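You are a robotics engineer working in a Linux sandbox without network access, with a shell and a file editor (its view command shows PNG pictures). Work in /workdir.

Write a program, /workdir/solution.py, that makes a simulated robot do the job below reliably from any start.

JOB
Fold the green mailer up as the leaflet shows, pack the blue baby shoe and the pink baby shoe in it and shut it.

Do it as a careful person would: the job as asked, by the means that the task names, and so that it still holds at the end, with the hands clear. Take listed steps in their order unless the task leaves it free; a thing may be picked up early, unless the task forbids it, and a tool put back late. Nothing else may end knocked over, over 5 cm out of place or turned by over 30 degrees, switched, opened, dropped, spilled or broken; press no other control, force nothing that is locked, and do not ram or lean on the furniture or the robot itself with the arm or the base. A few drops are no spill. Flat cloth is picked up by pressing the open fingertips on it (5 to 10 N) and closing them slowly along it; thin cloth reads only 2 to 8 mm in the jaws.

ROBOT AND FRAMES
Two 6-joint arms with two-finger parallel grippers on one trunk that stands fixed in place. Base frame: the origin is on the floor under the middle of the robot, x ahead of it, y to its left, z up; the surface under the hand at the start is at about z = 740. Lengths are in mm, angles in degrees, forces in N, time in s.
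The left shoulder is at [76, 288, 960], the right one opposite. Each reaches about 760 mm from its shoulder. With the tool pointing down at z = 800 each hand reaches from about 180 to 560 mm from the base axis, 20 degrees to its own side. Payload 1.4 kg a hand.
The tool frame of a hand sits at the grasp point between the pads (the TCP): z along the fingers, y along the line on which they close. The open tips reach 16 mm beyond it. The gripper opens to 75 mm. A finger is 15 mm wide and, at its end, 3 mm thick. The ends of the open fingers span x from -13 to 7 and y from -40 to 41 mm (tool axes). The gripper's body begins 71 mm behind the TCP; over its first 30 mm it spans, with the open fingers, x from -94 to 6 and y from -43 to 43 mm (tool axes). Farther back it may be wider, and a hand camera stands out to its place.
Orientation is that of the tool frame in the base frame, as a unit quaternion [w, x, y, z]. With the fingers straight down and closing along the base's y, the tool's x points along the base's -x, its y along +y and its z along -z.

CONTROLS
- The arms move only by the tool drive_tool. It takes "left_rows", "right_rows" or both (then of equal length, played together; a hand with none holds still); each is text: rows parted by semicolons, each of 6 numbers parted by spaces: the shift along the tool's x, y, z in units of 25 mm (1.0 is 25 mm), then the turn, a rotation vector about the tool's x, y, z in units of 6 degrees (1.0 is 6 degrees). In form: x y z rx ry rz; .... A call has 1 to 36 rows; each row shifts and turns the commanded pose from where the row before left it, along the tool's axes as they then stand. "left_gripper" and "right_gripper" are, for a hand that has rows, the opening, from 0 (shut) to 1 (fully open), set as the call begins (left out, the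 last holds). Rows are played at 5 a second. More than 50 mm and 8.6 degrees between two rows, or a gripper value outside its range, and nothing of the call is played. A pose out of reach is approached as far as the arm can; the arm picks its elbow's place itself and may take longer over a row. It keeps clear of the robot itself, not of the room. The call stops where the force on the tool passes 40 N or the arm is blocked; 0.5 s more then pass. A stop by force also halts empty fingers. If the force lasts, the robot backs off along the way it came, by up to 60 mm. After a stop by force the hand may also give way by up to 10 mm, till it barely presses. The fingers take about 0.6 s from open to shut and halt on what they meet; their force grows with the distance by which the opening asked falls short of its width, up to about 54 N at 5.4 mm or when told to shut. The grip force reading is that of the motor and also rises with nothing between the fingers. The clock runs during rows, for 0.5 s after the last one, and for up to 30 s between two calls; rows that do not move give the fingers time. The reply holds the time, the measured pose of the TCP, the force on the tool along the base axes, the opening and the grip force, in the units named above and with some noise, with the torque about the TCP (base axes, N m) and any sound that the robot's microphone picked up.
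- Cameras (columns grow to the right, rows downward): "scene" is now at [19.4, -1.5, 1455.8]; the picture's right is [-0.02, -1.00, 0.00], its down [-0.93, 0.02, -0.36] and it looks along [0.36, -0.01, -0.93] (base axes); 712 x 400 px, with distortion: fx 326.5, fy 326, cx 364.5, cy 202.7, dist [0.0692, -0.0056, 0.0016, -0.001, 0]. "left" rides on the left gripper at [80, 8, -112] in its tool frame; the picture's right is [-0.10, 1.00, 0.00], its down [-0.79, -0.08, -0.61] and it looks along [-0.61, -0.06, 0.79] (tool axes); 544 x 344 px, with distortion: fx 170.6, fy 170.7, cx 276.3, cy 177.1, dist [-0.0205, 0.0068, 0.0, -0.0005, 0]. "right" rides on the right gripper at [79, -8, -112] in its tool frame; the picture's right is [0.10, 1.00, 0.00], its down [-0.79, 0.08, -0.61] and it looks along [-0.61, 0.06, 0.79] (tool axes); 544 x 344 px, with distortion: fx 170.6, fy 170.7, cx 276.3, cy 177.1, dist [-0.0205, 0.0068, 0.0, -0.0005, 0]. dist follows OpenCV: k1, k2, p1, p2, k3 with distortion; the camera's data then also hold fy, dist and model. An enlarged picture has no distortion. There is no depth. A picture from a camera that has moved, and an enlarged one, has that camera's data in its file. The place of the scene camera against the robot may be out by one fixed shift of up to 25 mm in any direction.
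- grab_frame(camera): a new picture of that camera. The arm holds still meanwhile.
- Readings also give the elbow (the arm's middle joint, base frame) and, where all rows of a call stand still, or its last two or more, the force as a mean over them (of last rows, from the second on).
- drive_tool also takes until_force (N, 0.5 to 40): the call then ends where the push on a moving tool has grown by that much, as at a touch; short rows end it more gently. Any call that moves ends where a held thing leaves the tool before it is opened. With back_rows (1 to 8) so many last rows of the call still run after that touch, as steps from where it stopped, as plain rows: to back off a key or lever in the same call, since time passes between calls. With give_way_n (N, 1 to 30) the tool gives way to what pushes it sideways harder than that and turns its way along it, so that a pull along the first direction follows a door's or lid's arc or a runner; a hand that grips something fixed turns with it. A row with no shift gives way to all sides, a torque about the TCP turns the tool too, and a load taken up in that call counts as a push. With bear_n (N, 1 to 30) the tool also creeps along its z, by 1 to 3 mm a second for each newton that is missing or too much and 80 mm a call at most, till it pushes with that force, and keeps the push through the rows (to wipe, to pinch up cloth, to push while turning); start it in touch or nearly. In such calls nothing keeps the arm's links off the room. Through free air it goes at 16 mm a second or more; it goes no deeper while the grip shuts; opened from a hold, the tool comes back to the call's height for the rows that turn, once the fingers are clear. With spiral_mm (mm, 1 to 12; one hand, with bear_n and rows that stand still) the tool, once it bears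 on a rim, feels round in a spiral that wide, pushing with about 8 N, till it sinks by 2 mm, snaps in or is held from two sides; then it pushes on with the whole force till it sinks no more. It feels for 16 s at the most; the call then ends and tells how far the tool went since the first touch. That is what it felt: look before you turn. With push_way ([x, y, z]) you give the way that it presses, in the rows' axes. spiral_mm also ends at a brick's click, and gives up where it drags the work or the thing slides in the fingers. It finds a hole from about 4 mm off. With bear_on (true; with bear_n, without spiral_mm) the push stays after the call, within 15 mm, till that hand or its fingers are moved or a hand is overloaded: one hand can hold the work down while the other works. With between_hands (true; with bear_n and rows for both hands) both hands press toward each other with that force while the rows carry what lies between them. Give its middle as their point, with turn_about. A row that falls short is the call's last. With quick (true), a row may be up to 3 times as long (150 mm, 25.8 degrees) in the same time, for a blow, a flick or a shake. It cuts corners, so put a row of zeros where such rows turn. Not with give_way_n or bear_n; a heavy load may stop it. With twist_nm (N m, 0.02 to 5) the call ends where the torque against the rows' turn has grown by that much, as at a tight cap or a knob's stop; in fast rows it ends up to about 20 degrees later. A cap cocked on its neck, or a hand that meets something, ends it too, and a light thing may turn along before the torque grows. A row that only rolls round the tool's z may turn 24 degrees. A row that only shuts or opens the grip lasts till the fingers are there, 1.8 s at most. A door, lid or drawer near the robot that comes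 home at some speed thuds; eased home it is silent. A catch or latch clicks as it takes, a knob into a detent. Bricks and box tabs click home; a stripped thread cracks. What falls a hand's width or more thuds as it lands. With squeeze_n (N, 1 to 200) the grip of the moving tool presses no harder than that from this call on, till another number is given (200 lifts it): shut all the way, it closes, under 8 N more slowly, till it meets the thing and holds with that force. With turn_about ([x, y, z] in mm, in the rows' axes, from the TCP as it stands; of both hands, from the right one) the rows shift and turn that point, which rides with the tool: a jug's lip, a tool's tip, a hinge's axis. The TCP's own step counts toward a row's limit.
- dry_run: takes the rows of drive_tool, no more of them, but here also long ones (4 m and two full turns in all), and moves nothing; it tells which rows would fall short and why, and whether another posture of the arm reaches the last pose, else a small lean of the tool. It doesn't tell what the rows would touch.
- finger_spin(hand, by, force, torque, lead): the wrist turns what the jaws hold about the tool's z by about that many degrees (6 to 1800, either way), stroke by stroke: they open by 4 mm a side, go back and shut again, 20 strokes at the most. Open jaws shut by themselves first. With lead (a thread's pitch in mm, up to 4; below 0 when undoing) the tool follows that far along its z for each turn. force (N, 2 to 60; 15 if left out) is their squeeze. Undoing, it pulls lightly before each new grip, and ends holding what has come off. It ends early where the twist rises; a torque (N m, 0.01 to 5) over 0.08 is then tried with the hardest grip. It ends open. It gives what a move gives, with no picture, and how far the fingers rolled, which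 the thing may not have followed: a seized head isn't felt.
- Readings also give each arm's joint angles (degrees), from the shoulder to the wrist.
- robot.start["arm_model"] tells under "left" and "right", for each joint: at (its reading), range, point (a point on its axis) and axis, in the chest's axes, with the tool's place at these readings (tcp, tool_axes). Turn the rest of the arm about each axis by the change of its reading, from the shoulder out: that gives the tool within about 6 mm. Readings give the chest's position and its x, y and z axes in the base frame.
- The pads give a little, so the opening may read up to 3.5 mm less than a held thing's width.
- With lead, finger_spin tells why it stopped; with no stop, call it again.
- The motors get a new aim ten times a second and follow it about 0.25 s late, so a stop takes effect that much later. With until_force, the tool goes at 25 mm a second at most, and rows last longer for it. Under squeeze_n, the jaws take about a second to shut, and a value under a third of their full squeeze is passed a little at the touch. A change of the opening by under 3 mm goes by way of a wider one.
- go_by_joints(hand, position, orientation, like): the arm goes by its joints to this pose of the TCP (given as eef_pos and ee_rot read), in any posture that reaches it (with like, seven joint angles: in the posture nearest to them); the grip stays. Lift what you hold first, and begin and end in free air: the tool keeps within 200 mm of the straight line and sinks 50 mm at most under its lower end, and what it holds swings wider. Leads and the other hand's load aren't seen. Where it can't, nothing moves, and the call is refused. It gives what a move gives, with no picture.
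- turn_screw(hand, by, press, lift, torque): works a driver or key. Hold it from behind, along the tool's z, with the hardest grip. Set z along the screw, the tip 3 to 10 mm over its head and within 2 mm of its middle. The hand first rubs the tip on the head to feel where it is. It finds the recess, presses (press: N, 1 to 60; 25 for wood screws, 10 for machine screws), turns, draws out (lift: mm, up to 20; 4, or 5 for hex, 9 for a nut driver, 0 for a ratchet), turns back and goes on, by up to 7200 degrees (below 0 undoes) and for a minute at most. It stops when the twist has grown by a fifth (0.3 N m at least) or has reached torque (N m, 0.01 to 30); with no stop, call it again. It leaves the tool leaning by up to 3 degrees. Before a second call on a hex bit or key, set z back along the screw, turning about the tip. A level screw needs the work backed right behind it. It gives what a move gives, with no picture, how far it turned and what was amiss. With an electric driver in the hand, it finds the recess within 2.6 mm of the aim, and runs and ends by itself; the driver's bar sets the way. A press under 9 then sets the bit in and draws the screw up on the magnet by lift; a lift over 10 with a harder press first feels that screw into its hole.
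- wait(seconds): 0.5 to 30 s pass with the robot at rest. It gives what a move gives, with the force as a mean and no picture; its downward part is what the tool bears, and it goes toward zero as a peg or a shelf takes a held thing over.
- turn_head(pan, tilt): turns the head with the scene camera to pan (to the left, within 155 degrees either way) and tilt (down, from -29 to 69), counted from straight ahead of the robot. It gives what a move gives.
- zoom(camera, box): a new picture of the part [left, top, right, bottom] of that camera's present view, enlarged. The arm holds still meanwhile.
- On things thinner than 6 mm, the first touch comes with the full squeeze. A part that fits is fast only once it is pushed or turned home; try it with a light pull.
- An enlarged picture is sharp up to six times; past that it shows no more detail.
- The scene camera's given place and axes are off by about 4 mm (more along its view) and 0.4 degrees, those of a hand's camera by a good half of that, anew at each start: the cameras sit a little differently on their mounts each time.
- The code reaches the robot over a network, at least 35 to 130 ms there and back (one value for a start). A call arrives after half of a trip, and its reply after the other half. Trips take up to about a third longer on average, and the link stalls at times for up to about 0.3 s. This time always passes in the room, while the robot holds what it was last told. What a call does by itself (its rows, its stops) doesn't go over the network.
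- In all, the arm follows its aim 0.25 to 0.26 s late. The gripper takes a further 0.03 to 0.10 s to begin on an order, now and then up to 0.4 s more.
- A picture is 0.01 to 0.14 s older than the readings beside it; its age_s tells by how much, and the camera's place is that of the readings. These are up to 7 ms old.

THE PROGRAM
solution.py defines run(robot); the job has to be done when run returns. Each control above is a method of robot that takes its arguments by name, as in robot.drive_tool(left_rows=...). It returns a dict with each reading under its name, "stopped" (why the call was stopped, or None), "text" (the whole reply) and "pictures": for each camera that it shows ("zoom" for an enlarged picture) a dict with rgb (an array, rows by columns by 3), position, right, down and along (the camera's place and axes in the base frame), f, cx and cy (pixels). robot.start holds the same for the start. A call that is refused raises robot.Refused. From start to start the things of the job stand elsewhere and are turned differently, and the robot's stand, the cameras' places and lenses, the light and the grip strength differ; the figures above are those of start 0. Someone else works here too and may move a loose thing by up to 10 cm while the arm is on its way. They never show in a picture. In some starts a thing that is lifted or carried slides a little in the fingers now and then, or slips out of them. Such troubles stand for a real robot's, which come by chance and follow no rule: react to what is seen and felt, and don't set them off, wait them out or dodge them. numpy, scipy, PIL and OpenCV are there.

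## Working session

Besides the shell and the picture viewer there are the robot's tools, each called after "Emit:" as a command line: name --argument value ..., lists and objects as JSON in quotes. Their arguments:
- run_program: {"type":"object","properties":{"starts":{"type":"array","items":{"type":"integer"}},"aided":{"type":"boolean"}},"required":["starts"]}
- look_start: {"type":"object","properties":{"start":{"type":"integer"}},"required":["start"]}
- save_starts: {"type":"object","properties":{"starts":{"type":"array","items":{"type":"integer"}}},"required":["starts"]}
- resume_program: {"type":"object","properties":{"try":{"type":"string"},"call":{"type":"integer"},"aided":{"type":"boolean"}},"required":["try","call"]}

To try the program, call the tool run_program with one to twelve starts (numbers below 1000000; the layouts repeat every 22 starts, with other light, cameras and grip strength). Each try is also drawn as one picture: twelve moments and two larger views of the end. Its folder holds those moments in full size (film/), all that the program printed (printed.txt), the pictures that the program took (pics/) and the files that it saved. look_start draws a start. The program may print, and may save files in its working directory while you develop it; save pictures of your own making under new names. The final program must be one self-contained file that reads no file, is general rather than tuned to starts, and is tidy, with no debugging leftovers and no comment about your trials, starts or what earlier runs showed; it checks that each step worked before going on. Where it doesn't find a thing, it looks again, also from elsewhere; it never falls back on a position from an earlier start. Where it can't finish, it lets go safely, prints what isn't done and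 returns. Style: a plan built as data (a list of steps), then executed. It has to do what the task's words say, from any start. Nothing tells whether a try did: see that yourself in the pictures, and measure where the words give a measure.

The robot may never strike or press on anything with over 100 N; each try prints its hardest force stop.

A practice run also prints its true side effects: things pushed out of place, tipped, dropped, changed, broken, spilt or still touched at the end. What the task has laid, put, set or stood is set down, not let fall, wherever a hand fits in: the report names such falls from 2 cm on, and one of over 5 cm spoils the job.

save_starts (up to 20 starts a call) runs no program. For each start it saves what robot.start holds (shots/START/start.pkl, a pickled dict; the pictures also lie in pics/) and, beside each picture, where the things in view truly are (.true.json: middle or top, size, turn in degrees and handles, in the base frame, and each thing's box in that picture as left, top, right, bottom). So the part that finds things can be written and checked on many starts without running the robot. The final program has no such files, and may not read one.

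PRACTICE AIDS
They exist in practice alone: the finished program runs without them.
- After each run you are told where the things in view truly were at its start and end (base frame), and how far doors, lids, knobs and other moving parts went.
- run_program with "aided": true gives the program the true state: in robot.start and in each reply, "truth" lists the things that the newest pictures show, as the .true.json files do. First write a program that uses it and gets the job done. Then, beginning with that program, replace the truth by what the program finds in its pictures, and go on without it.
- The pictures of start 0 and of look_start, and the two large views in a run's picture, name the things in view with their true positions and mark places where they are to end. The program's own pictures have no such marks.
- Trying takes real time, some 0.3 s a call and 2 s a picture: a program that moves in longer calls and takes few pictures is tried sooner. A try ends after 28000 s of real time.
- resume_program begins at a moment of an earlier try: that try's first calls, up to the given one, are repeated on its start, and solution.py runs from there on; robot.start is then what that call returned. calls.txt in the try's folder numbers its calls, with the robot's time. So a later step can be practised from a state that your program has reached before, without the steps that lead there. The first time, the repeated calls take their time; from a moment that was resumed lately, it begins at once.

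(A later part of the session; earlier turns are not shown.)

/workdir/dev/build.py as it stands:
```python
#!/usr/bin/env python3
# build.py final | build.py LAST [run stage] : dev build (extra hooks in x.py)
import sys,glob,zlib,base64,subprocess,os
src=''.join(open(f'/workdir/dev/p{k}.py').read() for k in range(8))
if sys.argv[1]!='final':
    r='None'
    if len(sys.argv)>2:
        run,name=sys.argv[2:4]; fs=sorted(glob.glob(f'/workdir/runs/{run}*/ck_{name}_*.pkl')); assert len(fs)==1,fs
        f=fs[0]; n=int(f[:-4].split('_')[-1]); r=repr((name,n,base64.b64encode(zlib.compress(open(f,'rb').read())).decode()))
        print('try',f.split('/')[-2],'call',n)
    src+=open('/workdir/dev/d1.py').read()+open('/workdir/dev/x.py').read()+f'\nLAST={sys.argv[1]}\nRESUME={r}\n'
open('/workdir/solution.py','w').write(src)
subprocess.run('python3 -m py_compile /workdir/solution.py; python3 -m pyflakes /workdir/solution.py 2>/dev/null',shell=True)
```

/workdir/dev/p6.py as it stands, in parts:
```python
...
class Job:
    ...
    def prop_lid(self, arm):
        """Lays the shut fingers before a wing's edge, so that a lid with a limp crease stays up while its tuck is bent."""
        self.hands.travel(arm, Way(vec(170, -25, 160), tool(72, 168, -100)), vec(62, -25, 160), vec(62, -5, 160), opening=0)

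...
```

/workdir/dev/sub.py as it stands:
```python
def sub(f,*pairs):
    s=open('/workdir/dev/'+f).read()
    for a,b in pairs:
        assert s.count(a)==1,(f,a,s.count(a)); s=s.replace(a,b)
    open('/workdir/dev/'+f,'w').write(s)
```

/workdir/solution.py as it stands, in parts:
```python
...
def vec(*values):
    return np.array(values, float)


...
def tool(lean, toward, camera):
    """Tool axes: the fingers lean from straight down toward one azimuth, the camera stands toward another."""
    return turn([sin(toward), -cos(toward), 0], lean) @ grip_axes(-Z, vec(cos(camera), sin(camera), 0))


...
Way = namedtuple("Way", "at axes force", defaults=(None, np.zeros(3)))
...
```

```bash
cd /workdir/dev; sed -n '/^class Hands/,$p' p2.py
```

```text
class Hands:
    """Moves the two arms along paths given in the mailer frame."""

    def __init__(self, robot):
        self.robot = robot
        self.left, self.right = Arm(robot.start, "left"), Arm(robot.start, "right")
        self.both = self.left, self.right
        self.frame = Mailer(390, 0, -90)
        self.heard = ""

    def other(self, arm):
        return self.left if arm is self.right else self.right

    def to_base(self, arm, way, axes, frame=None):
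        way, frame = way if isinstance(way, Way) else Way(way), frame or self.frame
        rot = frame.axes @ arm.mirror
        axes = axes if way.axes is None else rot @ way.axes @ arm.tool_mirror
        return Way(frame.origin + rot @ np.asarray(way.at, float), axes, rot @ np.asarray(way.force, float))

    def own(self, arm, point):
        return arm.mirror @ self.frame.axes.T @ (point - self.frame.origin)

    def where(self, arm):
        return self.own(arm, arm.actual()[0])

    def aimed(self, arm):
        return self.own(arm, arm.aim.at)

    def felt(self, arm):
        return arm.mirror @ self.frame.axes.T @ arm.force

    def move(self, arm, *path, opening=None, **how):
        self.move_together({arm: path}, {} if opening is None else {arm: opening}, **how)

    def move_together(self, paths, openings=None, **how):
        aims = {}
        for arm, path in paths.items():
            aims[arm] = [arm.aim]
            for way in path:
                aims[arm].append(self.to_base(arm, way, aims[arm][-1].axes))
        self.follow(aims, openings, **how)

    def follow(self, aims, openings=None, pace=30, rest=0, **extra):
        """Plays way points (base frame) at so many mm a row, all arms in step, then `rest` still rows."""
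        ways = {arm: [] for arm in aims}
        for k in range(1, max(map(len, aims.values()))):
            legs = {arm: (aim[min(k, len(aim)) - 1], aim[min(k, len(aim) - 1)]) for arm, aim in aims.items()}
            count = 1 + int(max(max(np.linalg.norm(b.at - a.at) / pace, np.linalg.norm(b.force - a.force) / 3,
                                    np.degrees(np.linalg.norm(rotvec(a.axes.T @ b.axes))) / 7) for a, b in legs.values()))
            for arm, (a, b) in legs.items():
                swing = rotvec(a.axes.T @ b.axes)
                ways[arm] += [Way(a.at + t * (b.at - a.at), a.axes @ rotmat(t * swing), a.force + t * (b.force - a.force))
                              for t in np.arange(1, count + 1) / count]
        before = {arm: (arm.told, arm.told_angles) for arm in aims}
        try:
            rows = {arm: [arm.row_to(way) for way in ways[arm]] + [np.zeros(6)] * rest for arm in aims}
        except Failed:
            for arm in aims:
                arm.told, arm.told_angles = before[arm]
            raise
        for arm in aims:
            arm.aim = aims[arm][-1]
        extra.update({arm.name + "_gripper": width / FULL_OPENING for arm, width in (openings or {}).items()})
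        for k in range(0, max(map(len, rows.values())), 36):
            biases = {arm: arm.bias for arm in aims}
            try:
                self.drive({arm: part[k:k + 36] for arm, part in rows.items()}, extra)
            except Slipped as slip:
                if any(arm.load for arm in aims):
                    raise
                left = {arm: ways[arm][min(k + slip.row, len(ways[arm])) - 1:] for arm in aims}
                for arm in aims:
                    arm.bias = biases[arm]
                return self.follow({arm: [arm.aim._replace(force=left[arm][0].force)] + left[arm] for arm in aims},
                                   None, pace + 0.1, rest, **extra)

    def drive(self, rows, extra):
        texts = {arm.name + "_rows": ";".join(" ".join(f"{x:.4f}" for x in row) for row in part)
                 for arm, part in rows.items()}
        reply = self.robot.drive_tool(**texts, **extra)
        self.take(reply)
        short = [line for line in reply["text"].splitlines() if "out of reach" in line]
        if reply["stopped"] or short:
            for arm in rows:
                arm.start_over()
            why = reply["stopped"] or short[0]
            if "left the tool" in why:
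                row = re.search(r"row (\d+)", why)
                raise Slipped(int(row[1]) if row else 36)
            raise Failed(f"a move was cut short ({why})")

    def grip(self, arm, opening, rows=5, newtons=200):
        arm.squeezing = newtons < 200
        self.follow({arm: [arm.aim] * 2}, {arm: opening}, rest=rows - 1, squeeze_n=newtons)

    def wait(self, seconds):
        self.take(self.robot.wait(seconds=seconds))

    def take(self, reply):
        for arm in self.both:
            arm.read(reply)
        self.heard += "".join(line for line in reply["text"].splitlines() if "sound" in line or "heard" in line)

    def renew(self, arm):
        """Gives the arm its pose outright, since rows count from a commanded pose that stops and loads can shift."""
        at, axes = arm.told
        with suppress(self.robot.Refused):
            self.take(self.robot.go_by_joints(hand=arm.name, position=at.tolist(), like=np.insert(arm.angles, 2, 0).tolist(),
                                              orientation=np.roll(Rotation.from_matrix(axes).as_quat(), 1).tolist()))

    def settle(self, *arms, within=0.8, tries=3):
        """Works off what the joints' friction leaves between the aim and the hand."""
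        for _ in range(tries):
            if max(np.abs(arm.lag()).max() for arm in arms) < within:
                break
            for arm in arms:
                arm.make_up_lag(0.9)
            self.follow({arm: [arm.aim] * 2 for arm in arms}, rest=1)

    def travel(self, arm, *path, **how):
        """A move through free air, which needs none of the last pose's corrections."""
        arm.bias = np.zeros(3)
        self.move(arm, *path, **how)

    def touch(self, arm, at):
        """Sets the hand down near a point; returns the height at which it just touches, or 0 beyond the table."""
        at = at + tip_corner(arm) * Z
        self.move(arm, at + 8 * Z, pace=15, rest=2)
        self.settle(arm, within=1.2, tries=2)
        for height in (2, -2, -6, -10, -14):
            self.move(arm, at + height * Z, pace=4, rest=2)
            if arm.force[2] > 3.5:
                return self.where(arm)[2] + (arm.force[2] - 2) / 7.5
        return 0

    def press(self, points, newtons, brace=(0, 0, 0)):
        """Bears down with shut fingertips on a point for each arm, and sideways with the force `brace`."""
        points = {arm: at + tip_corner(arm) * Z for arm, at in points.items()}
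        self.move_together({arm: [at - Z] for arm, at in points.items()}, pace=3, rest=1)
        asked = dict.fromkeys(points, 0)
        for _ in range(4):
            for arm in points:
                asked[arm] += min(0.6 * (newtons - arm.force[2]), 10)
            self.move_together({arm: [Way(at - Z, None, brace - asked[arm] * Z)] for arm, at in points.items()},
                               pace=3, rest=1)
            if min(arm.force[2] for arm in points) > 0.85 * newtons:
                return
```

```bash
cd /workdir/dev; python3 - <<'E'
from sub import sub
sub('p6.py',("Way(vec(170, -25, 160), tool(72, 168, -100)), vec(62, -25, 160), vec(62, -5, 160), opening=0)","Way(vec(170, -25, 136), tool(72, 168, -100)), vec(60, -25, 136), vec(60, -6, 136), opening=0)"))
E
./build.py final; wc ../solution.py; grep -n "truth\|open(\|pickle\|log(" ../solution.py; awk 'length>130' ../solution.py | wc -l; cp ../solution.py /workdir/dev/final_097.py
```

```text
 1876 11375 95030 ../solution.py
520:CARD_TINT = vec(0.63, -0.06)  # log(green / red) and log(green / blue) of the card, less those of the table
535:        self.logs = np.log(cv2.GaussianBlur(self.rgb, (0, 0), 0.8) + 4)
1
```

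Emit:
run_program --starts '[132,133,134,135,136,137,138,139,140,141,142,143]'

```text
start 132: the program ran to its end; ended at 614 s after 368 calls; force stops 0; side effects: none; picture: runs/097_start132/film.png
truly, at the start (base frame, mm): green mailer middle [287.0, -49.0, 741.0], turned -98.0 degrees; blue baby shoe middle [279.0, 275.0, 768.0], turned -154.0 degrees; green mailer inside top [291.0, -50.0, 743.0], turned -98.0 degrees; pink baby shoe middle [393.0, -482.0, 768.0], turned -59.0 degrees; yellow duster middle [305.0, -650.0, 757.0]; green mailer right inner wall middle [258.0, -251.0, 741.0], turned to 0.0 degrees (shut 90.0, open 0.0); green mailer right wall top middle [263.0, -212.0, 741.0], turned to 0.0 degrees (shut 90.0, open 0.0); green mailer left inner wall middle [316.0, 153.0, 741.0], turned to 0.0 degrees (shut 90.0, open 0.0); green mailer right outer wall middle [269.0, -173.0, 741.0], turned to 0.0 degrees (shut 90.0, open 0.0); green mailer left wall top middle [310.0, 114.0, 741.0], turned to 0.0 degrees (shut 90.0, open 0.0); green mailer right front ear middle [173.0, -148.0, 741.0], turned to -0.0 degrees (shut 90.0, open 0.0); green mailer right back ear middle [369.0, -176.0, 741.0], turned to 0.0 degrees (shut 90.0, open 0.0); green mailer left outer wall middle [305.0, 75.0, 741.0], turned to 0.0 degrees (shut 90.0, open 0.0)
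truly, at the end (base frame, mm): green mailer middle [403.0, 18.0, 742.0], turned -90.0 degrees; blue baby shoe middle [276.0, -398.0, 768.0], turned 179.0 degrees; green mailer inside top [407.0, 18.0, 743.0], turned -90.0 degrees; pink baby shoe middle [393.0, -482.0, 768.0], turned -59.0 degrees; yellow duster middle [305.0, -650.0, 757.0]; green mailer left inner wall middle [403.0, 221.0, 751.0], turned to 15.8 degrees (shut 90.0, open 0.0); green mailer right inner wall middle [403.0, -185.0, 749.0], turned to 12.6 degrees (shut 90.0, open 0.0); green mailer left wall top middle [403.0, 183.0, 742.0], turned to -0.1 degrees (shut 90.0, open 0.0); green mailer right wall top middle [403.0, -146.0, 742.0], turned to -0.1 degrees (shut 90.0, open 0.0); green mailer left front ear middle [308.0, 132.0, 759.0], turned to 0.0 degrees (shut 90.0, open 0.0); leaflet middle [654.0, -379.0, 873.0], turned -107.0 degrees; green mailer right front ear middle [308.0, -95.0, 759.0], turned to 0.2 degrees (shut 90.0, open 0.0); green mailer left outer wall middle [403.0, 143.0, 742.0], turned to 0.0 degrees (shut 90.0, open 0.0); green mailer right outer wall middle [403.0, -107.0, 742.0], turned to 0.0 degrees (shut 90.0, open 0.0)
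truly, parts that move: green mailer right inner wall turns from 90 (shut) to 0 (open) degrees: 0 at the start, 0 to 35.6 on the way, 12.6 at the end; green mailer right wall top turns from 90 (shut) to 0 (open) degrees: 0 at the start, -0.1 to 13.8 on the way, -0.1 at the end; green mailer left inner wall turns from 90 (shut) to 0 (open) degrees: 0 at the start, -0.1 to 40.5 on the way, 15.8 at the end; green mailer right outer wall turns from 90 (shut) to 0 (open) degrees: 0 at the start, 0 to 0.1 on the way, 0 at the end; green mailer left wall top turns from 90 (shut) to 0 (open) degrees: 0 at the start, -0.2 to 13.6 on the way, -0.1 at the end; green mailer right front ear turns from 90 (shut) to 0 (open) degrees: -0 at the start, -0 to 0.2 on the way, 0.2 at the end; green mailer right back ear turns from 90 (shut) to 0 (open) degrees: 0 at the start, -0.1 to 0.2 on the way, 0.2 at the end; green mailer left outer wall turns from 90 (shut) to 0 (open) degrees: 0 at the start, 0 to 0 on the way, 0 at the end
Trouble in the step 'set aside the shoes that are in the way': the fingers shut beside the blue shoe.
Trouble in the step 'lift the edge of the left inner flap': it measures left inner 2 degrees.
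Trouble in the step 'lift the edge of the front flap': it measures front 3 degrees.
Trouble in the step 'lift the back wall': it measures back 0 degrees.
Trouble in the step 'lift the back wall': it measures back -1 degrees.
Trouble in the step 'lift the back wall': it measures back -0 degrees.
Trouble in the step 'lift the back wall': it measures back -1 degrees.
Trouble in the step 'lift the back wall': it measures back -0 degrees.
Not done: lift the back wall; fold the back wall up; fold the front wall up; fold the left front ear in; fold the right front ear in; fold the right wall over the ears until it clicks; fold the left wall over the ears until it clicks; pack the blue shoe; pack the pink shoe; fold the left wing; fold the right wing; fold the tuck; shut the lid with its tuck inside.

start 133: the program ran to its end; ended at 1252 s after 637 calls; force stops 0; side effects: none; picture: runs/097_start133/film.png
truly, at the start (base frame, mm): green mailer middle [433.0, 162.0, 741.0], turned -117.0 degrees; blue baby shoe middle [353.0, 404.0, 768.0], turned -23.0 degrees; green mailer inside top [436.0, 160.0, 743.0], turned -117.0 degrees; pink baby shoe middle [440.0, -321.0, 768.0], turned -150.0 degrees; yellow duster middle [405.0, -500.0, 757.0]; green mailer front wall middle [343.0, 207.0, 741.0], turned to 0.0 degrees (shut 90.0, open 0.0); green mailer right front ear middle [293.0, 105.0, 741.0], turned to -0.0 degrees (shut 90.0, open 0.0); green mailer left front ear middle [396.0, 308.0, 741.0], turned to -0.0 degrees (shut 90.0, open 0.0); green mailer right outer wall middle [377.0, 50.0, 741.0], turned to 0.0 degrees (shut 90.0, open 0.0); green mailer left outer wall middle [489.0, 273.0, 741.0], turned to 0.0 degrees (shut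 90.0, open 0.0); green mailer right wall top middle [359.0, 15.0, 741.0], turned to 0.0 degrees (shut 90.0, open 0.0); green mailer left wall top middle [507.0, 309.0, 741.0], turned to 0.0 degrees (shut 90.0, open 0.0); green mailer back wall middle [523.0, 117.0, 741.0], turned to -0.0 degrees (shut 90.0, open 0.0); green mailer right inner wall middle [341.0, -20.0, 741.0], turned to 0.0 degrees (shut 90.0, open 0.0); green mailer left inner wall middle [525.0, 344.0, 741.0], turned to 0.0 degrees (shut 90.0, open 0.0); green mailer right back ear middle [470.0, 16.0, 741.0], turned to 0.0 degrees (shut 90.0, open 0.0)
truly, at the end (base frame, mm): green mailer middle [398.0, 12.0, 741.0], turned -91.0 degrees; blue baby shoe middle [425.0, 11.0, 771.0], turned -92.0 degrees; green mailer inside top [402.0, 12.0, 743.0], turned -91.0 degrees; pink baby shoe middle [373.0, 18.0, 771.0], turned -95.0 degrees; yellow duster middle [405.0, -500.0, 757.0]; green mailer left wall top middle [400.0, 98.0, 815.0], turned to 76.8 degrees (shut 90.0, open 0.0); green mailer left front ear middle [363.0, 98.0, 778.0], turned to 89.6 degrees (shut 90.0, open 0.0); green mailer left outer wall middle [400.0, 101.0, 778.0], turned to 89.7 degrees (shut 90.0, open 0.0); green mailer left inner wall middle [400.0, 94.0, 780.0], turned to 102.5 degrees (shut 90.0, open 0.0); green mailer left lid wing middle [404.0, 88.0, 785.0], turned to 93.3 degrees (shut 90.0, open 0.0); green mailer left back ear middle [436.0, 97.0, 777.0], turned to 89.6 degrees (shut 90.0, open 0.0); green mailer right wall top middle [396.0, -73.0, 815.0], turned to 75.7 degrees (shut 90.0, open 0.0); green mailer right front ear middle [359.0, -72.0, 778.0], turned to 89.6 degrees (shut 90.0, open 0.0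); green mailer right outer wall middle [396.0, -76.0, 778.0], turned to 89.8 degrees (shut 90.0, open 0.0)
truly, parts that move: green mailer front wall turns from 90 (shut) to 0 (open) degrees: 0 at the start, 0 to 147.4 on the way, 87.7 at the end; green mailer right front ear turns from 90 (shut) to 0 (open) degrees: -0 at the start, -26 to 156.8 on the way, 89.6 at the end; green mailer left front ear turns from 90 (shut) to 0 (open) degrees: -0 at the start, -26 to 158.2 on the way, 89.6 at the end; green mailer right outer wall turns from 90 (shut) to 0 (open) degrees: 0 at the start, -0.1 to 90.4 on the way, 89.8 at the end; green mailer left outer wall turns from 90 (shut) to 0 (open) degrees: 0 at the start, -0.1 to 90.4 on the way, 89.7 at the end; green mailer right wall top turns from 90 (shut) to 0 (open) degrees: 0 at the start, -0.1 to 80.2 on the way, 75.7 at the end; green mailer left wall top turns from 90 (shut) to 0 (open) degrees: 0 at the start, -0.3 to 80.2 on the way, 76.8 at the end; green mailer back wall turns from 90 (shut) to 0 (open) degrees: -0 at the start, -0.1 to 144 on the way, 88.6 at the end
Trouble in the step 'set aside the shoes that are in the way': the fingers shut beside the pink shoe.
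Trouble in the step 'lift the edge of the front flap': it measures front 7 degrees.

start 134: the program ran to its end; ended at 1346 s after 680 calls; force stops 0; side effects: none; picture: runs/097_start134/film.png
truly, at the start (base frame, mm): green mailer middle [507.0, 203.0, 741.0], turned 171.0 degrees; blue baby shoe middle [492.0, 495.0, 768.0], turned 13.0 degrees; green mailer inside top [506.0, 199.0, 743.0], turned 171.0 degrees; pink baby shoe middle [348.0, -257.0, 768.0], turned -145.0 degrees; green mailer right lid wing middle [372.0, 22.0, 741.0], turned to 0.0 degrees (shut 90.0, open 0.0); green mailer tuck flap middle [460.0, -88.0, 741.0], turned to -0.0 degrees (shut 90.0, open 0.0); green mailer right back ear middle [379.0, 123.0, 741.0], turned to 0.0 degrees (shut 90.0, open 0.0); green mailer lid middle [475.0, 6.0, 741.0], turned to -0.0 degrees (shut 90.0, open 0.0); green mailer back wall middle [491.0, 104.0, 741.0], turned to -0.0 degrees (shut 90.0, open 0.0); green mailer right inner wall middle [305.0, 235.0, 741.0], turned to 0.0 degrees (shut 90.0, open 0.0); green mailer right wall top middle [344.0, 229.0, 741.0], turned to 0.0 degrees (shut 90.0, open 0.0); green mailer right outer wall middle [384.0, 223.0, 741.0], turned to 0.0 degrees (shut 90.0, open 0.0); green mailer left lid wing middle [579.0, -11.0, 741.0], turned to 0.0 degrees (shut 90.0, open 0.0); green mailer right front ear middle [410.0, 319.0, 741.0], turned to -0.0 degrees (shut 90.0, open 0.0); green mailer left back ear middle [604.0, 87.0, 741.0], turned to 0.0 degrees (shut 90.0, open 0.0)
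truly, at the end (base frame, mm): green mailer middle [402.0, 7.0, 741.0], turned -88.0 degrees; blue baby shoe middle [430.0, 8.0, 771.0], turned -89.0 degrees; green mailer inside top [406.0, 7.0, 743.0], turned -88.0 degrees; pink baby shoe middle [379.0, 9.0, 771.0], turned -90.0 degrees; yellow duster middle [405.0, -500.0, 757.0]; green mailer left wall top middle [400.0, 92.0, 815.0], turned to 77.1 degrees (shut 90.0, open 0.0); green mailer left front ear middle [361.0, 91.0, 780.0], turned to 89.6 degrees (shut 90.0, open 0.0); green mailer left outer wall middle [400.0, 95.0, 778.0], turned to 89.7 degrees (shut 90.0, open 0.0); green mailer left inner wall middle [400.0, 88.0, 780.0], turned to 102.2 degrees (shut 90.0, open 0.0); green mailer left lid wing middle [409.0, 82.0, 784.0], turned to 93.6 degrees (shut 90.0, open 0.0); green mailer left back ear middle [438.0, 93.0, 779.0], turned to 89.6 degrees (shut 90.0, open 0.0); green mailer right wall top middle [405.0, -78.0, 815.0], turned to 75.1 degrees (shut 90.0, open 0.0); green mailer right front ear middle [366.0, -79.0, 780.0], turned to 89.6 degrees (shut 90.0, open 0.0); green mailer right outer wall middle [405.0, -82.0, 778.0], turned to 89.7 degrees (shut 90.0, open 0.0)
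truly, parts that move: green mailer right lid wing turns from 90 (shut) to 0 (open) degrees: 0 at the start, 0 to 158.3 on the way, 94.4 at the end; green mailer tuck flap turns from 90 (shut) to 0 (open) degrees: -0 at the start, -0 to 110 on the way, 81.6 at the end; green mailer right back ear turns from 90 (shut) to 0 (open) degrees: 0 at the start, -14 to 152.6 on the way, 89.6 at the end; green mailer lid turns from 90 (shut) to 0 (open) degrees: -0 at the start, -8.3 to 97.4 on the way, 97.3 at the end; green mailer back wall turns from 90 (shut) to 0 (open) degrees: -0 at the start, -0.1 to 142.8 on the way, 84.8 at the end; green mailer right inner wall turns from 90 (shut) to 0 (open) degrees: 0 at the start, -0.1 to 129.2 on the way, 104.1 at the end; green mailer right wall top turns from 90 (shut) to 0 (open) degrees: 0 at the start, -0.1 to 79.8 on the way, 75.1 at the end; green mailer right outer wall turns from 90 (shut) to 0 (open) degrees: 0 at the start, -0.1 to 91.2 on the way, 89.7 at the end
Trouble in the step 'lift the edge of the right inner flap': it measures right inner 2 degrees.
Trouble in the step 'lift the edge of the front flap': it measures front 6 degrees.

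start 135: the program ran to its end; ended at 654 s after 342 calls; force stops 0; side effects: none; picture: runs/097_start135/film.png
truly, at the start (base frame, mm): green mailer middle [488.0, -71.0, 741.0], turned 53.0 degrees; blue baby shoe middle [442.0, 264.0, 768.0], turned -112.0 degrees; green mailer inside top [484.0, -68.0, 743.0], turned 53.0 degrees; pink baby shoe middle [348.0, -352.0, 768.0], turned -164.0 degrees; green mailer lid middle [328.0, 49.0, 741.0], turned to -0.0 degrees (shut 90.0, open 0.0); green mailer tuck flap middle [252.0, 106.0, 741.0], turned to -0.0 degrees (shut 90.0, open 0.0); green mailer right lid wing middle [390.0, 133.0, 741.0], turned to 0.0 degrees (shut 90.0, open 0.0); green mailer back wall middle [407.0, -10.0, 741.0], turned to -0.0 degrees (shut 90.0, open 0.0); green mailer left lid wing middle [265.0, -35.0, 741.0], turned to 0.0 degrees (shut 90.0, open 0.0); green mailer right back ear middle [476.0, 80.0, 741.0], turned to 0.0 degrees (shut 90.0, open 0.0); green mailer left inner wall middle [365.0, -234.0, 741.0], turned to 0.0 degrees (shut 90.0, open 0.0); green mailer left wall top middle [389.0, -203.0, 741.0], turned to 0.0 degrees (shut 90.0, open 0.0); green mailer left back ear middle [340.0, -102.0, 741.0], turned to 0.0 degrees (shut 90.0, open 0.0); green mailer left outer wall middle [413.0, -171.0, 741.0], turned to 0.0 degrees (shut 90.0, open 0.0); green mailer left front ear middle [499.0, -221.0, 741.0], turned to -0.0 degrees (shut 90.0, open 0.0); green mailer right outer wall middle [562.0, 30.0, 741.0], turned to 0.0 degrees (shut 90.0, open 0.0)
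truly, at the end (base frame, mm): green mailer middle [396.0, 17.0, 742.0], turned -92.0 degrees; blue baby shoe middle [485.0, 384.0, 768.0], turned 179.0 degrees; green mailer inside top [400.0, 17.0, 743.0], turned -92.0 degrees; pink baby shoe middle [351.0, -435.0, 768.0], turned -164.0 degrees; yellow duster middle [405.0, -650.0, 757.0]; green mailer left inner wall middle [402.0, 221.0, 747.0], turned to 10.6 degrees (shut 90.0, open 0.0); green mailer right inner wall middle [391.0, -186.0, 751.0], turned to 13.2 degrees (shut 90.0, open 0.0); green mailer left wall top middle [401.0, 182.0, 742.0], turned to -1.4 degrees (shut 90.0, open 0.0); green mailer left front ear middle [305.0, 133.0, 760.0], turned to -0.3 degrees (shut 90.0, open 0.0); green mailer right wall top middle [392.0, -148.0, 742.0], turned to 1.2 degrees (shut 90.0, open 0.0); green mailer left outer wall middle [400.0, 142.0, 742.0], turned to 0.1 degrees (shut 90.0, open 0.0); green mailer right front ear middle [300.0, -94.0, 760.0], turned to 1.0 degrees (shut 90.0, open 0.0); green mailer right outer wall middle [393.0, -108.0, 742.0], turned to -0.0 degrees (shut 90.0, open 0.0); green mailer left back ear middle [496.0, 128.0, 755.0], turned to -0.1 degrees (shut 90.0, open 0.0)
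truly, parts that move: green mailer lid turns from 90 (shut) to 0 (open) degrees: -0 at the start, -1 to 6.9 on the way, -0.9 at the end; green mailer tuck flap turns from 90 (shut) to 0 (open) degrees: -0 at the start, -0 to 0.2 on the way, 0.1 at the end; green mailer right lid wing turns from 90 (shut) to 0 (open) degrees: 0 at the start, 0 to 0.3 on the way, 0.2 at the end; green mailer back wall turns from 90 (shut) to 0 (open) degrees: -0 at the start, -0.1 to 76.5 on the way, 22.3 at the end; green mailer left lid wing turns from 90 (shut) to 0 (open) degrees: 0 at the start, 0 to 48.1 on the way, 23.3 at the end; green mailer right back ear turns from 90 (shut) to 0 (open) degrees: 0 at the start, -0.5 to 0.1 on the way, -0.5 at the end; green mailer left inner wall turns from 90 (shut) to 0 (open) degrees: 0 at the start, 0 to 36 on the way, 10.6 at the end; green mailer left wall top turns from 90 (shut) to 0 (open) degrees: 0 at the start, -1.4 to 13.6 on the way, -1.4 at the end
Trouble in the step 'set aside the shoes that are in the way': the fingers shut beside the pink shoe.
Trouble in the step 'lift the edge of the front flap': it measures front 6 degrees.
Trouble in the step 'fold the back wall up': it measures back 24 degrees.
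Trouble in the step 'fold the back wall up': it measures back 24 degrees.
Trouble in the step 'fold the back wall up': it measures back 25 degrees.
Trouble in the step 'fold the back wall up': it measures back 24 degrees.
Trouble in the step 'fold the back wall up': it measures back 24 degrees.
Not done: fold the back wall up; fold the front wall up; fold the left front ear in; fold the right front ear in; fold the right wall over the ears until it clicks; fold the left wall over the ears until it clicks; pack the blue shoe; pack the pink shoe; fold the left wing; fold the right wing; fold the tuck; shut the lid with its tuck inside.

start 136: the program ran to its end; ended at 1314 s after 653 calls; force stops 0; side effects: none; picture: runs/097_start136/film.png
truly, at the start (base frame, mm): green mailer middle [342.0, -60.0, 741.0], turned -54.0 degrees; blue baby shoe middle [546.0, 338.0, 768.0], turned 73.0 degrees; green mailer inside top [346.0, -57.0, 743.0], turned -54.0 degrees; pink baby shoe middle [312.0, -332.0, 768.0], turned -64.0 degrees; green mailer right front ear middle [329.0, -210.0, 741.0], turned to -0.0 degrees (shut 90.0, open 0.0); green mailer right outer wall middle [416.0, -161.0, 741.0], turned to -0.0 degrees (shut 90.0, open 0.0); green mailer right wall top middle [440.0, -193.0, 741.0], turned to 0.0 degrees (shut 90.0, open 0.0); green mailer front wall middle [261.0, -119.0, 741.0], turned to 0.0 degrees (shut 90.0, open 0.0); green mailer right inner wall middle [463.0, -225.0, 741.0], turned to 0.0 degrees (shut 90.0, open 0.0); green mailer right back ear middle [490.0, -93.0, 741.0], turned to 0.0 degrees (shut 90.0, open 0.0); green mailer back wall middle [424.0, 0.0, 741.0], turned to -0.0 degrees (shut 90.0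, open 0.0); green mailer left front ear middle [195.0, -26.0, 741.0], turned to -0.0 degrees (shut 90.0, open 0.0); green mailer left outer wall middle [269.0, 41.0, 741.0], turned to 0.0 degrees (shut 90.0, open 0.0); green mailer right lid wing middle [566.0, -26.0, 741.0], turned to 0.0 degrees (shut 90.0, open 0.0); green mailer left wall top middle [245.0, 74.0, 741.0], turned to 0.0 degrees (shut 90.0, open 0.0); green mailer left back ear middle [356.0, 91.0, 741.0], turned to 0.0 degrees (shut 90.0, open 0.0)
truly, at the end (base frame, mm): green mailer middle [401.0, 92.0, 741.0], turned -88.0 degrees; blue baby shoe middle [428.0, 89.0, 771.0], turned 91.0 degrees; green mailer inside top [405.0, 92.0, 743.0], turned -88.0 degrees; yellow duster middle [355.0, -550.0, 757.0]; green mailer left wall top middle [398.0, 177.0, 815.0], turned to 77.5 degrees (shut 90.0, open 0.0); green mailer left front ear middle [362.0, 176.0, 778.0], turned to 89.6 degrees (shut 90.0, open 0.0); green mailer left outer wall middle [398.0, 181.0, 778.0], turned to 89.7 degrees (shut 90.0, open 0.0); green mailer left inner wall middle [399.0, 173.0, 780.0], turned to 101.8 degrees (shut 90.0, open 0.0); green mailer left lid wing middle [402.0, 169.0, 785.0], turned to 90.2 degrees (shut 90.0, open 0.0); green mailer left back ear middle [434.0, 178.0, 777.0], turned to 89.6 degrees (shut 90.0, open 0.0); leaflet middle [639.0, -423.0, 873.0], turned -83.0 degrees; green mailer lid middle [404.0, 92.0, 812.0], turned to 93.1 degrees (shut 90.0, open 0.0); green mailer front wall middle [335.0, 90.0, 778.0], turned to 87.6 degrees (shut 90.0, open 0.0); green mailer tuck flap middle [341.0, 90.0, 777.0], turned to 86.3 degrees (shut 90.0, open 0.0)
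truly, parts that move: green mailer right front ear turns from 90 (shut) to 0 (open) degrees: -0 at the start, -24.3 to 157.1 on the way, 89.6 at the end; green mailer right outer wall turns from 90 (shut) to 0 (open) degrees: -0 at the start, -0.1 to 90.4 on the way, 89.8 at the end; green mailer right wall top turns from 90 (shut) to 0 (open) degrees: 0 at the start, -0.3 to 80.3 on the way, 75.6 at the end; green mailer front wall turns from 90 (shut) to 0 (open) degrees: 0 at the start, 0 to 146.8 on the way, 87.6 at the end; green mailer right inner wall turns from 90 (shut) to 0 (open) degrees: 0 at the start, -0.1 to 138 on the way, 103.7 at the end; green mailer right back ear turns from 90 (shut) to 0 (open) degrees: 0 at the start, -18.9 to 147.6 on the way, 89.6 at the end; green mailer back wall turns from 90 (shut) to 0 (open) degrees: -0 at the start, -0.1 to 144.5 on the way, 89 at the end; green mailer left front ear turns from 90 (shut) to 0 (open) degrees: -0 at the start, -24.3 to 153.1 on the way, 89.6 at the end
Trouble in the step 'lift the edge of the front flap': it measures front 4 degrees.

start 137: the program ran to its end; ended at 1276 s after 633 calls; force stops 0; side effects: none; picture: runs/097_start137/film.png
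truly, at the start (base frame, mm): green mailer middle [385.0, 57.0, 741.0], turned -5.0 degrees; blue baby shoe middle [322.0, 467.0, 768.0], turned -162.0 degrees; green mailer inside top [385.0, 61.0, 743.0], turned -5.0 degrees; pink baby shoe middle [368.0, -302.0, 768.0], turned -19.0 degrees; green mailer left front ear middle [263.0, -32.0, 741.0], turned to -0.0 degrees (shut 90.0, open 0.0); green mailer lid middle [402.0, 256.0, 741.0], turned to -0.0 degrees (shut 90.0, open 0.0); green mailer left lid wing middle [298.0, 265.0, 741.0], turned to 0.0 degrees (shut 90.0, open 0.0); green mailer tuck flap middle [410.0, 351.0, 741.0], turned to -0.0 degrees (shut 90.0, open 0.0); green mailer front wall middle [376.0, -42.0, 741.0], turned to 0.0 degrees (shut 90.0, open 0.0); green mailer back wall middle [393.0, 158.0, 741.0], turned to -0.0 degrees (shut 90.0, open 0.0); green mailer left outer wall middle [260.0, 68.0, 741.0], turned to -0.0 degrees (shut 90.0, open 0.0); green mailer left back ear middle [280.0, 166.0, 741.0], turned to 0.0 degrees (shut 90.0, open 0.0); green mailer left wall top middle [220.0, 71.0, 741.0], turned to 0.0 degrees (shut 90.0, open 0.0); green mailer right lid wing middle [506.0, 248.0, 741.0], turned to 0.0 degrees (shut 90.0, open 0.0); green mailer left inner wall middle [181.0, 75.0, 741.0], turned to 0.0 degrees (shut 90.0, open 0.0); green mailer right back ear middle [507.0, 146.0, 741.0], turned to 0.0 degrees (shut 90.0, open 0.0)
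truly, at the end (base frame, mm): green mailer middle [402.0, 90.0, 741.0], turned -92.0 degrees; blue baby shoe middle [430.0, 83.0, 771.0], turned 87.0 degrees; green mailer inside top [406.0, 90.0, 743.0], turned -92.0 degrees; pink baby shoe middle [377.0, 94.0, 771.0], turned 87.0 degrees; yellow duster middle [305.0, -550.0, 757.0]; green mailer left wall top middle [405.0, 175.0, 815.0], turned to 78.3 degrees (shut 90.0, open 0.0); green mailer left front ear middle [367.0, 177.0, 779.0], turned to 89.6 degrees (shut 90.0, open 0.0); green mailer left outer wall middle [405.0, 179.0, 778.0], turned to 89.7 degrees (shut 90.0, open 0.0); green mailer left inner wall middle [405.0, 172.0, 780.0], turned to 101.0 degrees (shut 90.0, open 0.0); green mailer left lid wing middle [411.0, 166.0, 785.0], turned to 93.1 degrees (shut 90.0, open 0.0); green mailer left back ear middle [442.0, 174.0, 778.0], turned to 89.6 degrees (shut 90.0, open 0.0); leaflet middle [615.0, -377.0, 873.0], turned -101.0 degrees; green mailer front wall middle [335.0, 93.0, 778.0], turned to 85.7 degrees (shut 90.0, open 0.0); green mailer tuck flap middle [343.0, 93.0, 777.0], turned to 84.0 degrees (shut 90.0, open 0.0); green mailer lid middle [407.0, 90.0, 812.0], turned to 95.2 degrees (shut 90.0, open 0.0)
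truly, parts that move: green mailer left front ear turns from 90 (shut) to 0 (open) degrees: -0 at the start, -16.9 to 153.2 on the way, 89.6 at the end; green mailer lid turns from 90 (shut) to 0 (open) degrees: -0 at the start, -7.8 to 95.2 on the way, 95.2 at the end; green mailer left lid wing turns from 90 (shut) to 0 (open) degrees: 0 at the start, -10.6 to 156.3 on the way, 93.1 at the end; green mailer tuck flap turns from 90 (shut) to 0 (open) degrees: -0 at the start, -0 to 104.3 on the way, 84 at the end; green mailer front wall turns from 90 (shut) to 0 (open) degrees: 0 at the start, 0 to 144 on the way, 85.7 at the end; green mailer back wall turns from 90 (shut) to 0 (open) degrees: -0 at the start, -0.1 to 143.3 on the way, 86.9 at the end; green mailer left outer wall turns from 90 (shut) to 0 (open) degrees: -0 at the start, -0.1 to 90.4 on the way, 89.7 at the end; green mailer left back ear turns from 90 (shut) to 0 (open) degrees: 0 at the start, -15 to 152.4 on the way, 89.6 at the end
Trouble in the step 'lift the edge of the front flap': it measures front 6 degrees.

start 138: the program ran to its end; ended at 1201 s after 612 calls; force stops 0; side effects: none; picture: runs/097_start138/film.png
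truly, at the start (base frame, mm): green mailer middle [443.0, 74.0, 741.0], turned -155.0 degrees; blue baby shoe middle [455.0, 422.0, 768.0], turned 132.0 degrees; green mailer inside top [445.0, 71.0, 743.0], turned -155.0 degrees; pink baby shoe middle [340.0, -367.0, 768.0], turned 80.0 degrees; green mailer right inner wall middle [258.0, -13.0, 741.0], turned to 0.0 degrees (shut 90.0, open 0.0); green mailer right wall top middle [294.0, 4.0, 741.0], turned to 0.0 degrees (shut 90.0, open 0.0); green mailer right outer wall middle [330.0, 21.0, 741.0], turned to 0.0 degrees (shut 90.0, open 0.0); green mailer right back ear middle [382.0, -64.0, 741.0], turned to 0.0 degrees (shut 90.0, open 0.0); green mailer right front ear middle [298.0, 115.0, 741.0], turned to -0.0 degrees (shut 90.0, open 0.0); green mailer front wall middle [400.0, 165.0, 741.0], turned to 0.0 degrees (shut 90.0, open 0.0); green mailer right lid wing middle [434.0, -151.0, 741.0], turned to 0.0 degrees (shut 90.0, open 0.0); green mailer back wall middle [486.0, -17.0, 741.0], turned to -0.0 degrees (shut 90.0, open 0.0); green mailer left front ear middle [503.0, 213.0, 741.0], turned to -0.0 degrees (shut 90.0, open 0.0); green mailer lid middle [528.0, -106.0, 741.0], turned to -0.0 degrees (shut 90.0, open 0.0); green mailer left outer wall middle [556.0, 128.0, 741.0], turned to 0.0 degrees (shut 90.0, open 0.0); green mailer tuck flap middle [569.0, -192.0, 741.0], turned to -0.0 degrees (shut 90.0, open 0.0)
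truly, at the end (base frame, mm): green mailer middle [417.0, 15.0, 741.0], turned -91.0 degrees; blue baby shoe middle [443.0, 10.0, 771.0], turned 89.0 degrees; green mailer inside top [421.0, 14.0, 743.0], turned -91.0 degrees; pink baby shoe middle [394.0, 19.0, 771.0], turned -95.0 degrees; yellow duster middle [355.0, -550.0, 757.0]; green mailer left wall top middle [419.0, 100.0, 815.0], turned to 77.7 degrees (shut 90.0, open 0.0); green mailer left front ear middle [382.0, 100.0, 778.0], turned to 89.6 degrees (shut 90.0, open 0.0); green mailer left outer wall middle [419.0, 103.0, 778.0], turned to 89.7 degrees (shut 90.0, open 0.0); green mailer left inner wall middle [419.0, 96.0, 780.0], turned to 101.6 degrees (shut 90.0, open 0.0); green mailer left lid wing middle [422.0, 90.0, 785.0], turned to 93.0 degrees (shut 90.0, open 0.0); green mailer left back ear middle [454.0, 99.0, 777.0], turned to 89.6 degrees (shut 90.0, open 0.0); green mailer right wall top middle [415.0, -71.0, 815.0], turned to 76.4 degrees (shut 90.0, open 0.0); green mailer right front ear middle [379.0, -70.0, 778.0], turned to 89.6 degrees (shut 90.0, open 0.0)
truly, parts that move: green mailer right inner wall turns from 90 (shut) to 0 (open) degrees: 0 at the start, 0 to 137.6 on the way, 102.9 at the end; green mailer right wall top turns from 90 (shut) to 0 (open) degrees: 0 at the start, -0.2 to 80.2 on the way, 76.4 at the end; green mailer right outer wall turns from 90 (shut) to 0 (open) degrees: 0 at the start, -0.1 to 90.4 on the way, 89.8 at the end; green mailer right back ear turns from 90 (shut) to 0 (open) degrees: 0 at the start, -16.5 to 147.9 on the way, 89.6 at the end; green mailer right front ear turns from 90 (shut) to 0 (open) degrees: -0 at the start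, -25.1 to 154.4 on the way, 89.6 at the end; green mailer front wall turns from 90 (shut) to 0 (open) degrees: 0 at the start, 0 to 147.1 on the way, 87.9 at the end; green mailer right lid wing turns from 90 (shut) to 0 (open) degrees: 0 at the start, -0.1 to 156.5 on the way, 92.5 at the end; green mailer back wall turns from 90 (shut) to 0 (open) degrees: -0 at the start, -0.1 to 143.6 on the way, 89.4 at the end
Trouble in the step 'lift the edge of the front flap': it measures front 8 degrees.

start 139: the program ran to its end; ended at 1358 s after 697 calls; force stops 0; side effects: none; picture: runs/097_start139/film.png
truly, at the start (base frame, mm): green mailer middle [407.0, 171.0, 741.0], turned -70.0 degrees; blue baby shoe middle [366.0, 456.0, 768.0], turned 163.0 degrees; green mailer inside top [411.0, 172.0, 743.0], turned -70.0 degrees; pink baby shoe middle [502.0, -261.0, 768.0], turned -174.0 degrees; green mailer left wall top middle [351.0, 326.0, 741.0], turned to 0.0 degrees (shut 90.0, open 0.0); green mailer left outer wall middle [364.0, 289.0, 741.0], turned to 0.0 degrees (shut 90.0, open 0.0); green mailer left inner wall middle [338.0, 363.0, 741.0], turned to 0.0 degrees (shut 90.0, open 0.0); green mailer left front ear middle [275.0, 244.0, 741.0], turned to -0.0 degrees (shut 90.0, open 0.0); green mailer left back ear middle [462.0, 312.0, 741.0], turned to 0.0 degrees (shut 90.0, open 0.0); yellow duster middle [405.0, -550.0, 757.0]; green mailer front wall middle [313.0, 137.0, 741.0], turned to 0.0 degrees (shut 90.0, open 0.0); green mailer back wall middle [502.0, 205.0, 741.0], turned to -0.0 degrees (shut 90.0, open 0.0); green mailer left lid wing middle [559.0, 337.0, 741.0], turned to 0.0 degrees (shut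 90.0, open 0.0); green mailer lid middle [595.0, 239.0, 741.0], turned to -0.0 degrees (shut 90.0, open 0.0); green mailer right outer wall middle [450.0, 53.0, 741.0], turned to 0.0 degrees (shut 90.0, open 0.0); green mailer right front ear middle [353.0, 30.0, 741.0], turned to -0.0 degrees (shut 90.0, open 0.0)
truly, at the end (base frame, mm): green mailer middle [405.0, -1.0, 741.0], turned -84.0 degrees; blue baby shoe middle [388.0, 35.0, 759.0], turned 163.0 degrees; green mailer inside top [409.0, 0.0, 743.0], turned -84.0 degrees; pink baby shoe middle [433.0, -17.0, 782.0], turned -127.0 degrees; yellow duster middle [405.0, -550.0, 757.0]; green mailer left wall top middle [397.0, 84.0, 816.0], turned to 72.5 degrees (shut 90.0, open 0.0); green mailer left front ear middle [357.0, 80.0, 780.0], turned to 89.6 degrees (shut 90.0, open 0.0); green mailer left outer wall middle [396.0, 87.0, 778.0], turned to 89.8 degrees (shut 90.0, open 0.0); green mailer left inner wall middle [397.0, 80.0, 781.0], turned to 106.7 degrees (shut 90.0, open 0.0); green mailer right front ear middle [374.0, -89.0, 780.0], turned to 89.6 degrees (shut 90.0, open 0.0); green mailer right wall top middle [413.0, -85.0, 816.0], turned to 72.7 degrees (shut 90.0, open 0.0); green mailer left lid wing middle [405.0, 77.0, 785.0], turned to 90.1 degrees (shut 90.0, open 0.0); green mailer left back ear middle [434.0, 88.0, 779.0], turned to 89.6 degrees (shut 90.0, open 0.0); green mailer right outer wall middle [414.0, -89.0, 778.0], turned to 89.8 degrees (shut 90.0, open 0.0); green mailer right inner wall middle [413.0, -82.0, 781.0], turned to 106.5 degrees (shut 90.0, open 0.0)
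truly, parts that move: green mailer left wall top turns from 90 (shut) to 0 (open) degrees: 0 at the start, -0.3 to 80.2 on the way, 72.5 at the end; green mailer left outer wall turns from 90 (shut) to 0 (open) degrees: 0 at the start, -0.1 to 90.4 on the way, 89.8 at the end; green mailer left inner wall turns from 90 (shut) to 0 (open) degrees: 0 at the start, 0 to 136.6 on the way, 106.7 at the end; green mailer left front ear turns from 90 (shut) to 0 (open) degrees: -0 at the start, -22.5 to 156 on the way, 89.6 at the end; green mailer left back ear turns from 90 (shut) to 0 (open) degrees: 0 at the start, -15.3 to 145.5 on the way, 89.6 at the end; green mailer front wall turns from 90 (shut) to 0 (open) degrees: 0 at the start, 0 to 146.2 on the way, 83.5 at the end; green mailer back wall turns from 90 (shut) to 0 (open) degrees: -0 at the start, -0.1 to 143.4 on the way, 85.4 at the end; green mailer left lid wing turns from 90 (shut) to 0 (open) degrees: 0 at the start, -12 to 155.9 on the way, 90.1 at the end
Trouble in the step 'lift the edge of the front flap': it measures front 7 degrees.

start 140: the program ran to its end; ended at 1255 s after 647 calls; force stops 0; side effects: none; picture: runs/097_start140/film.png
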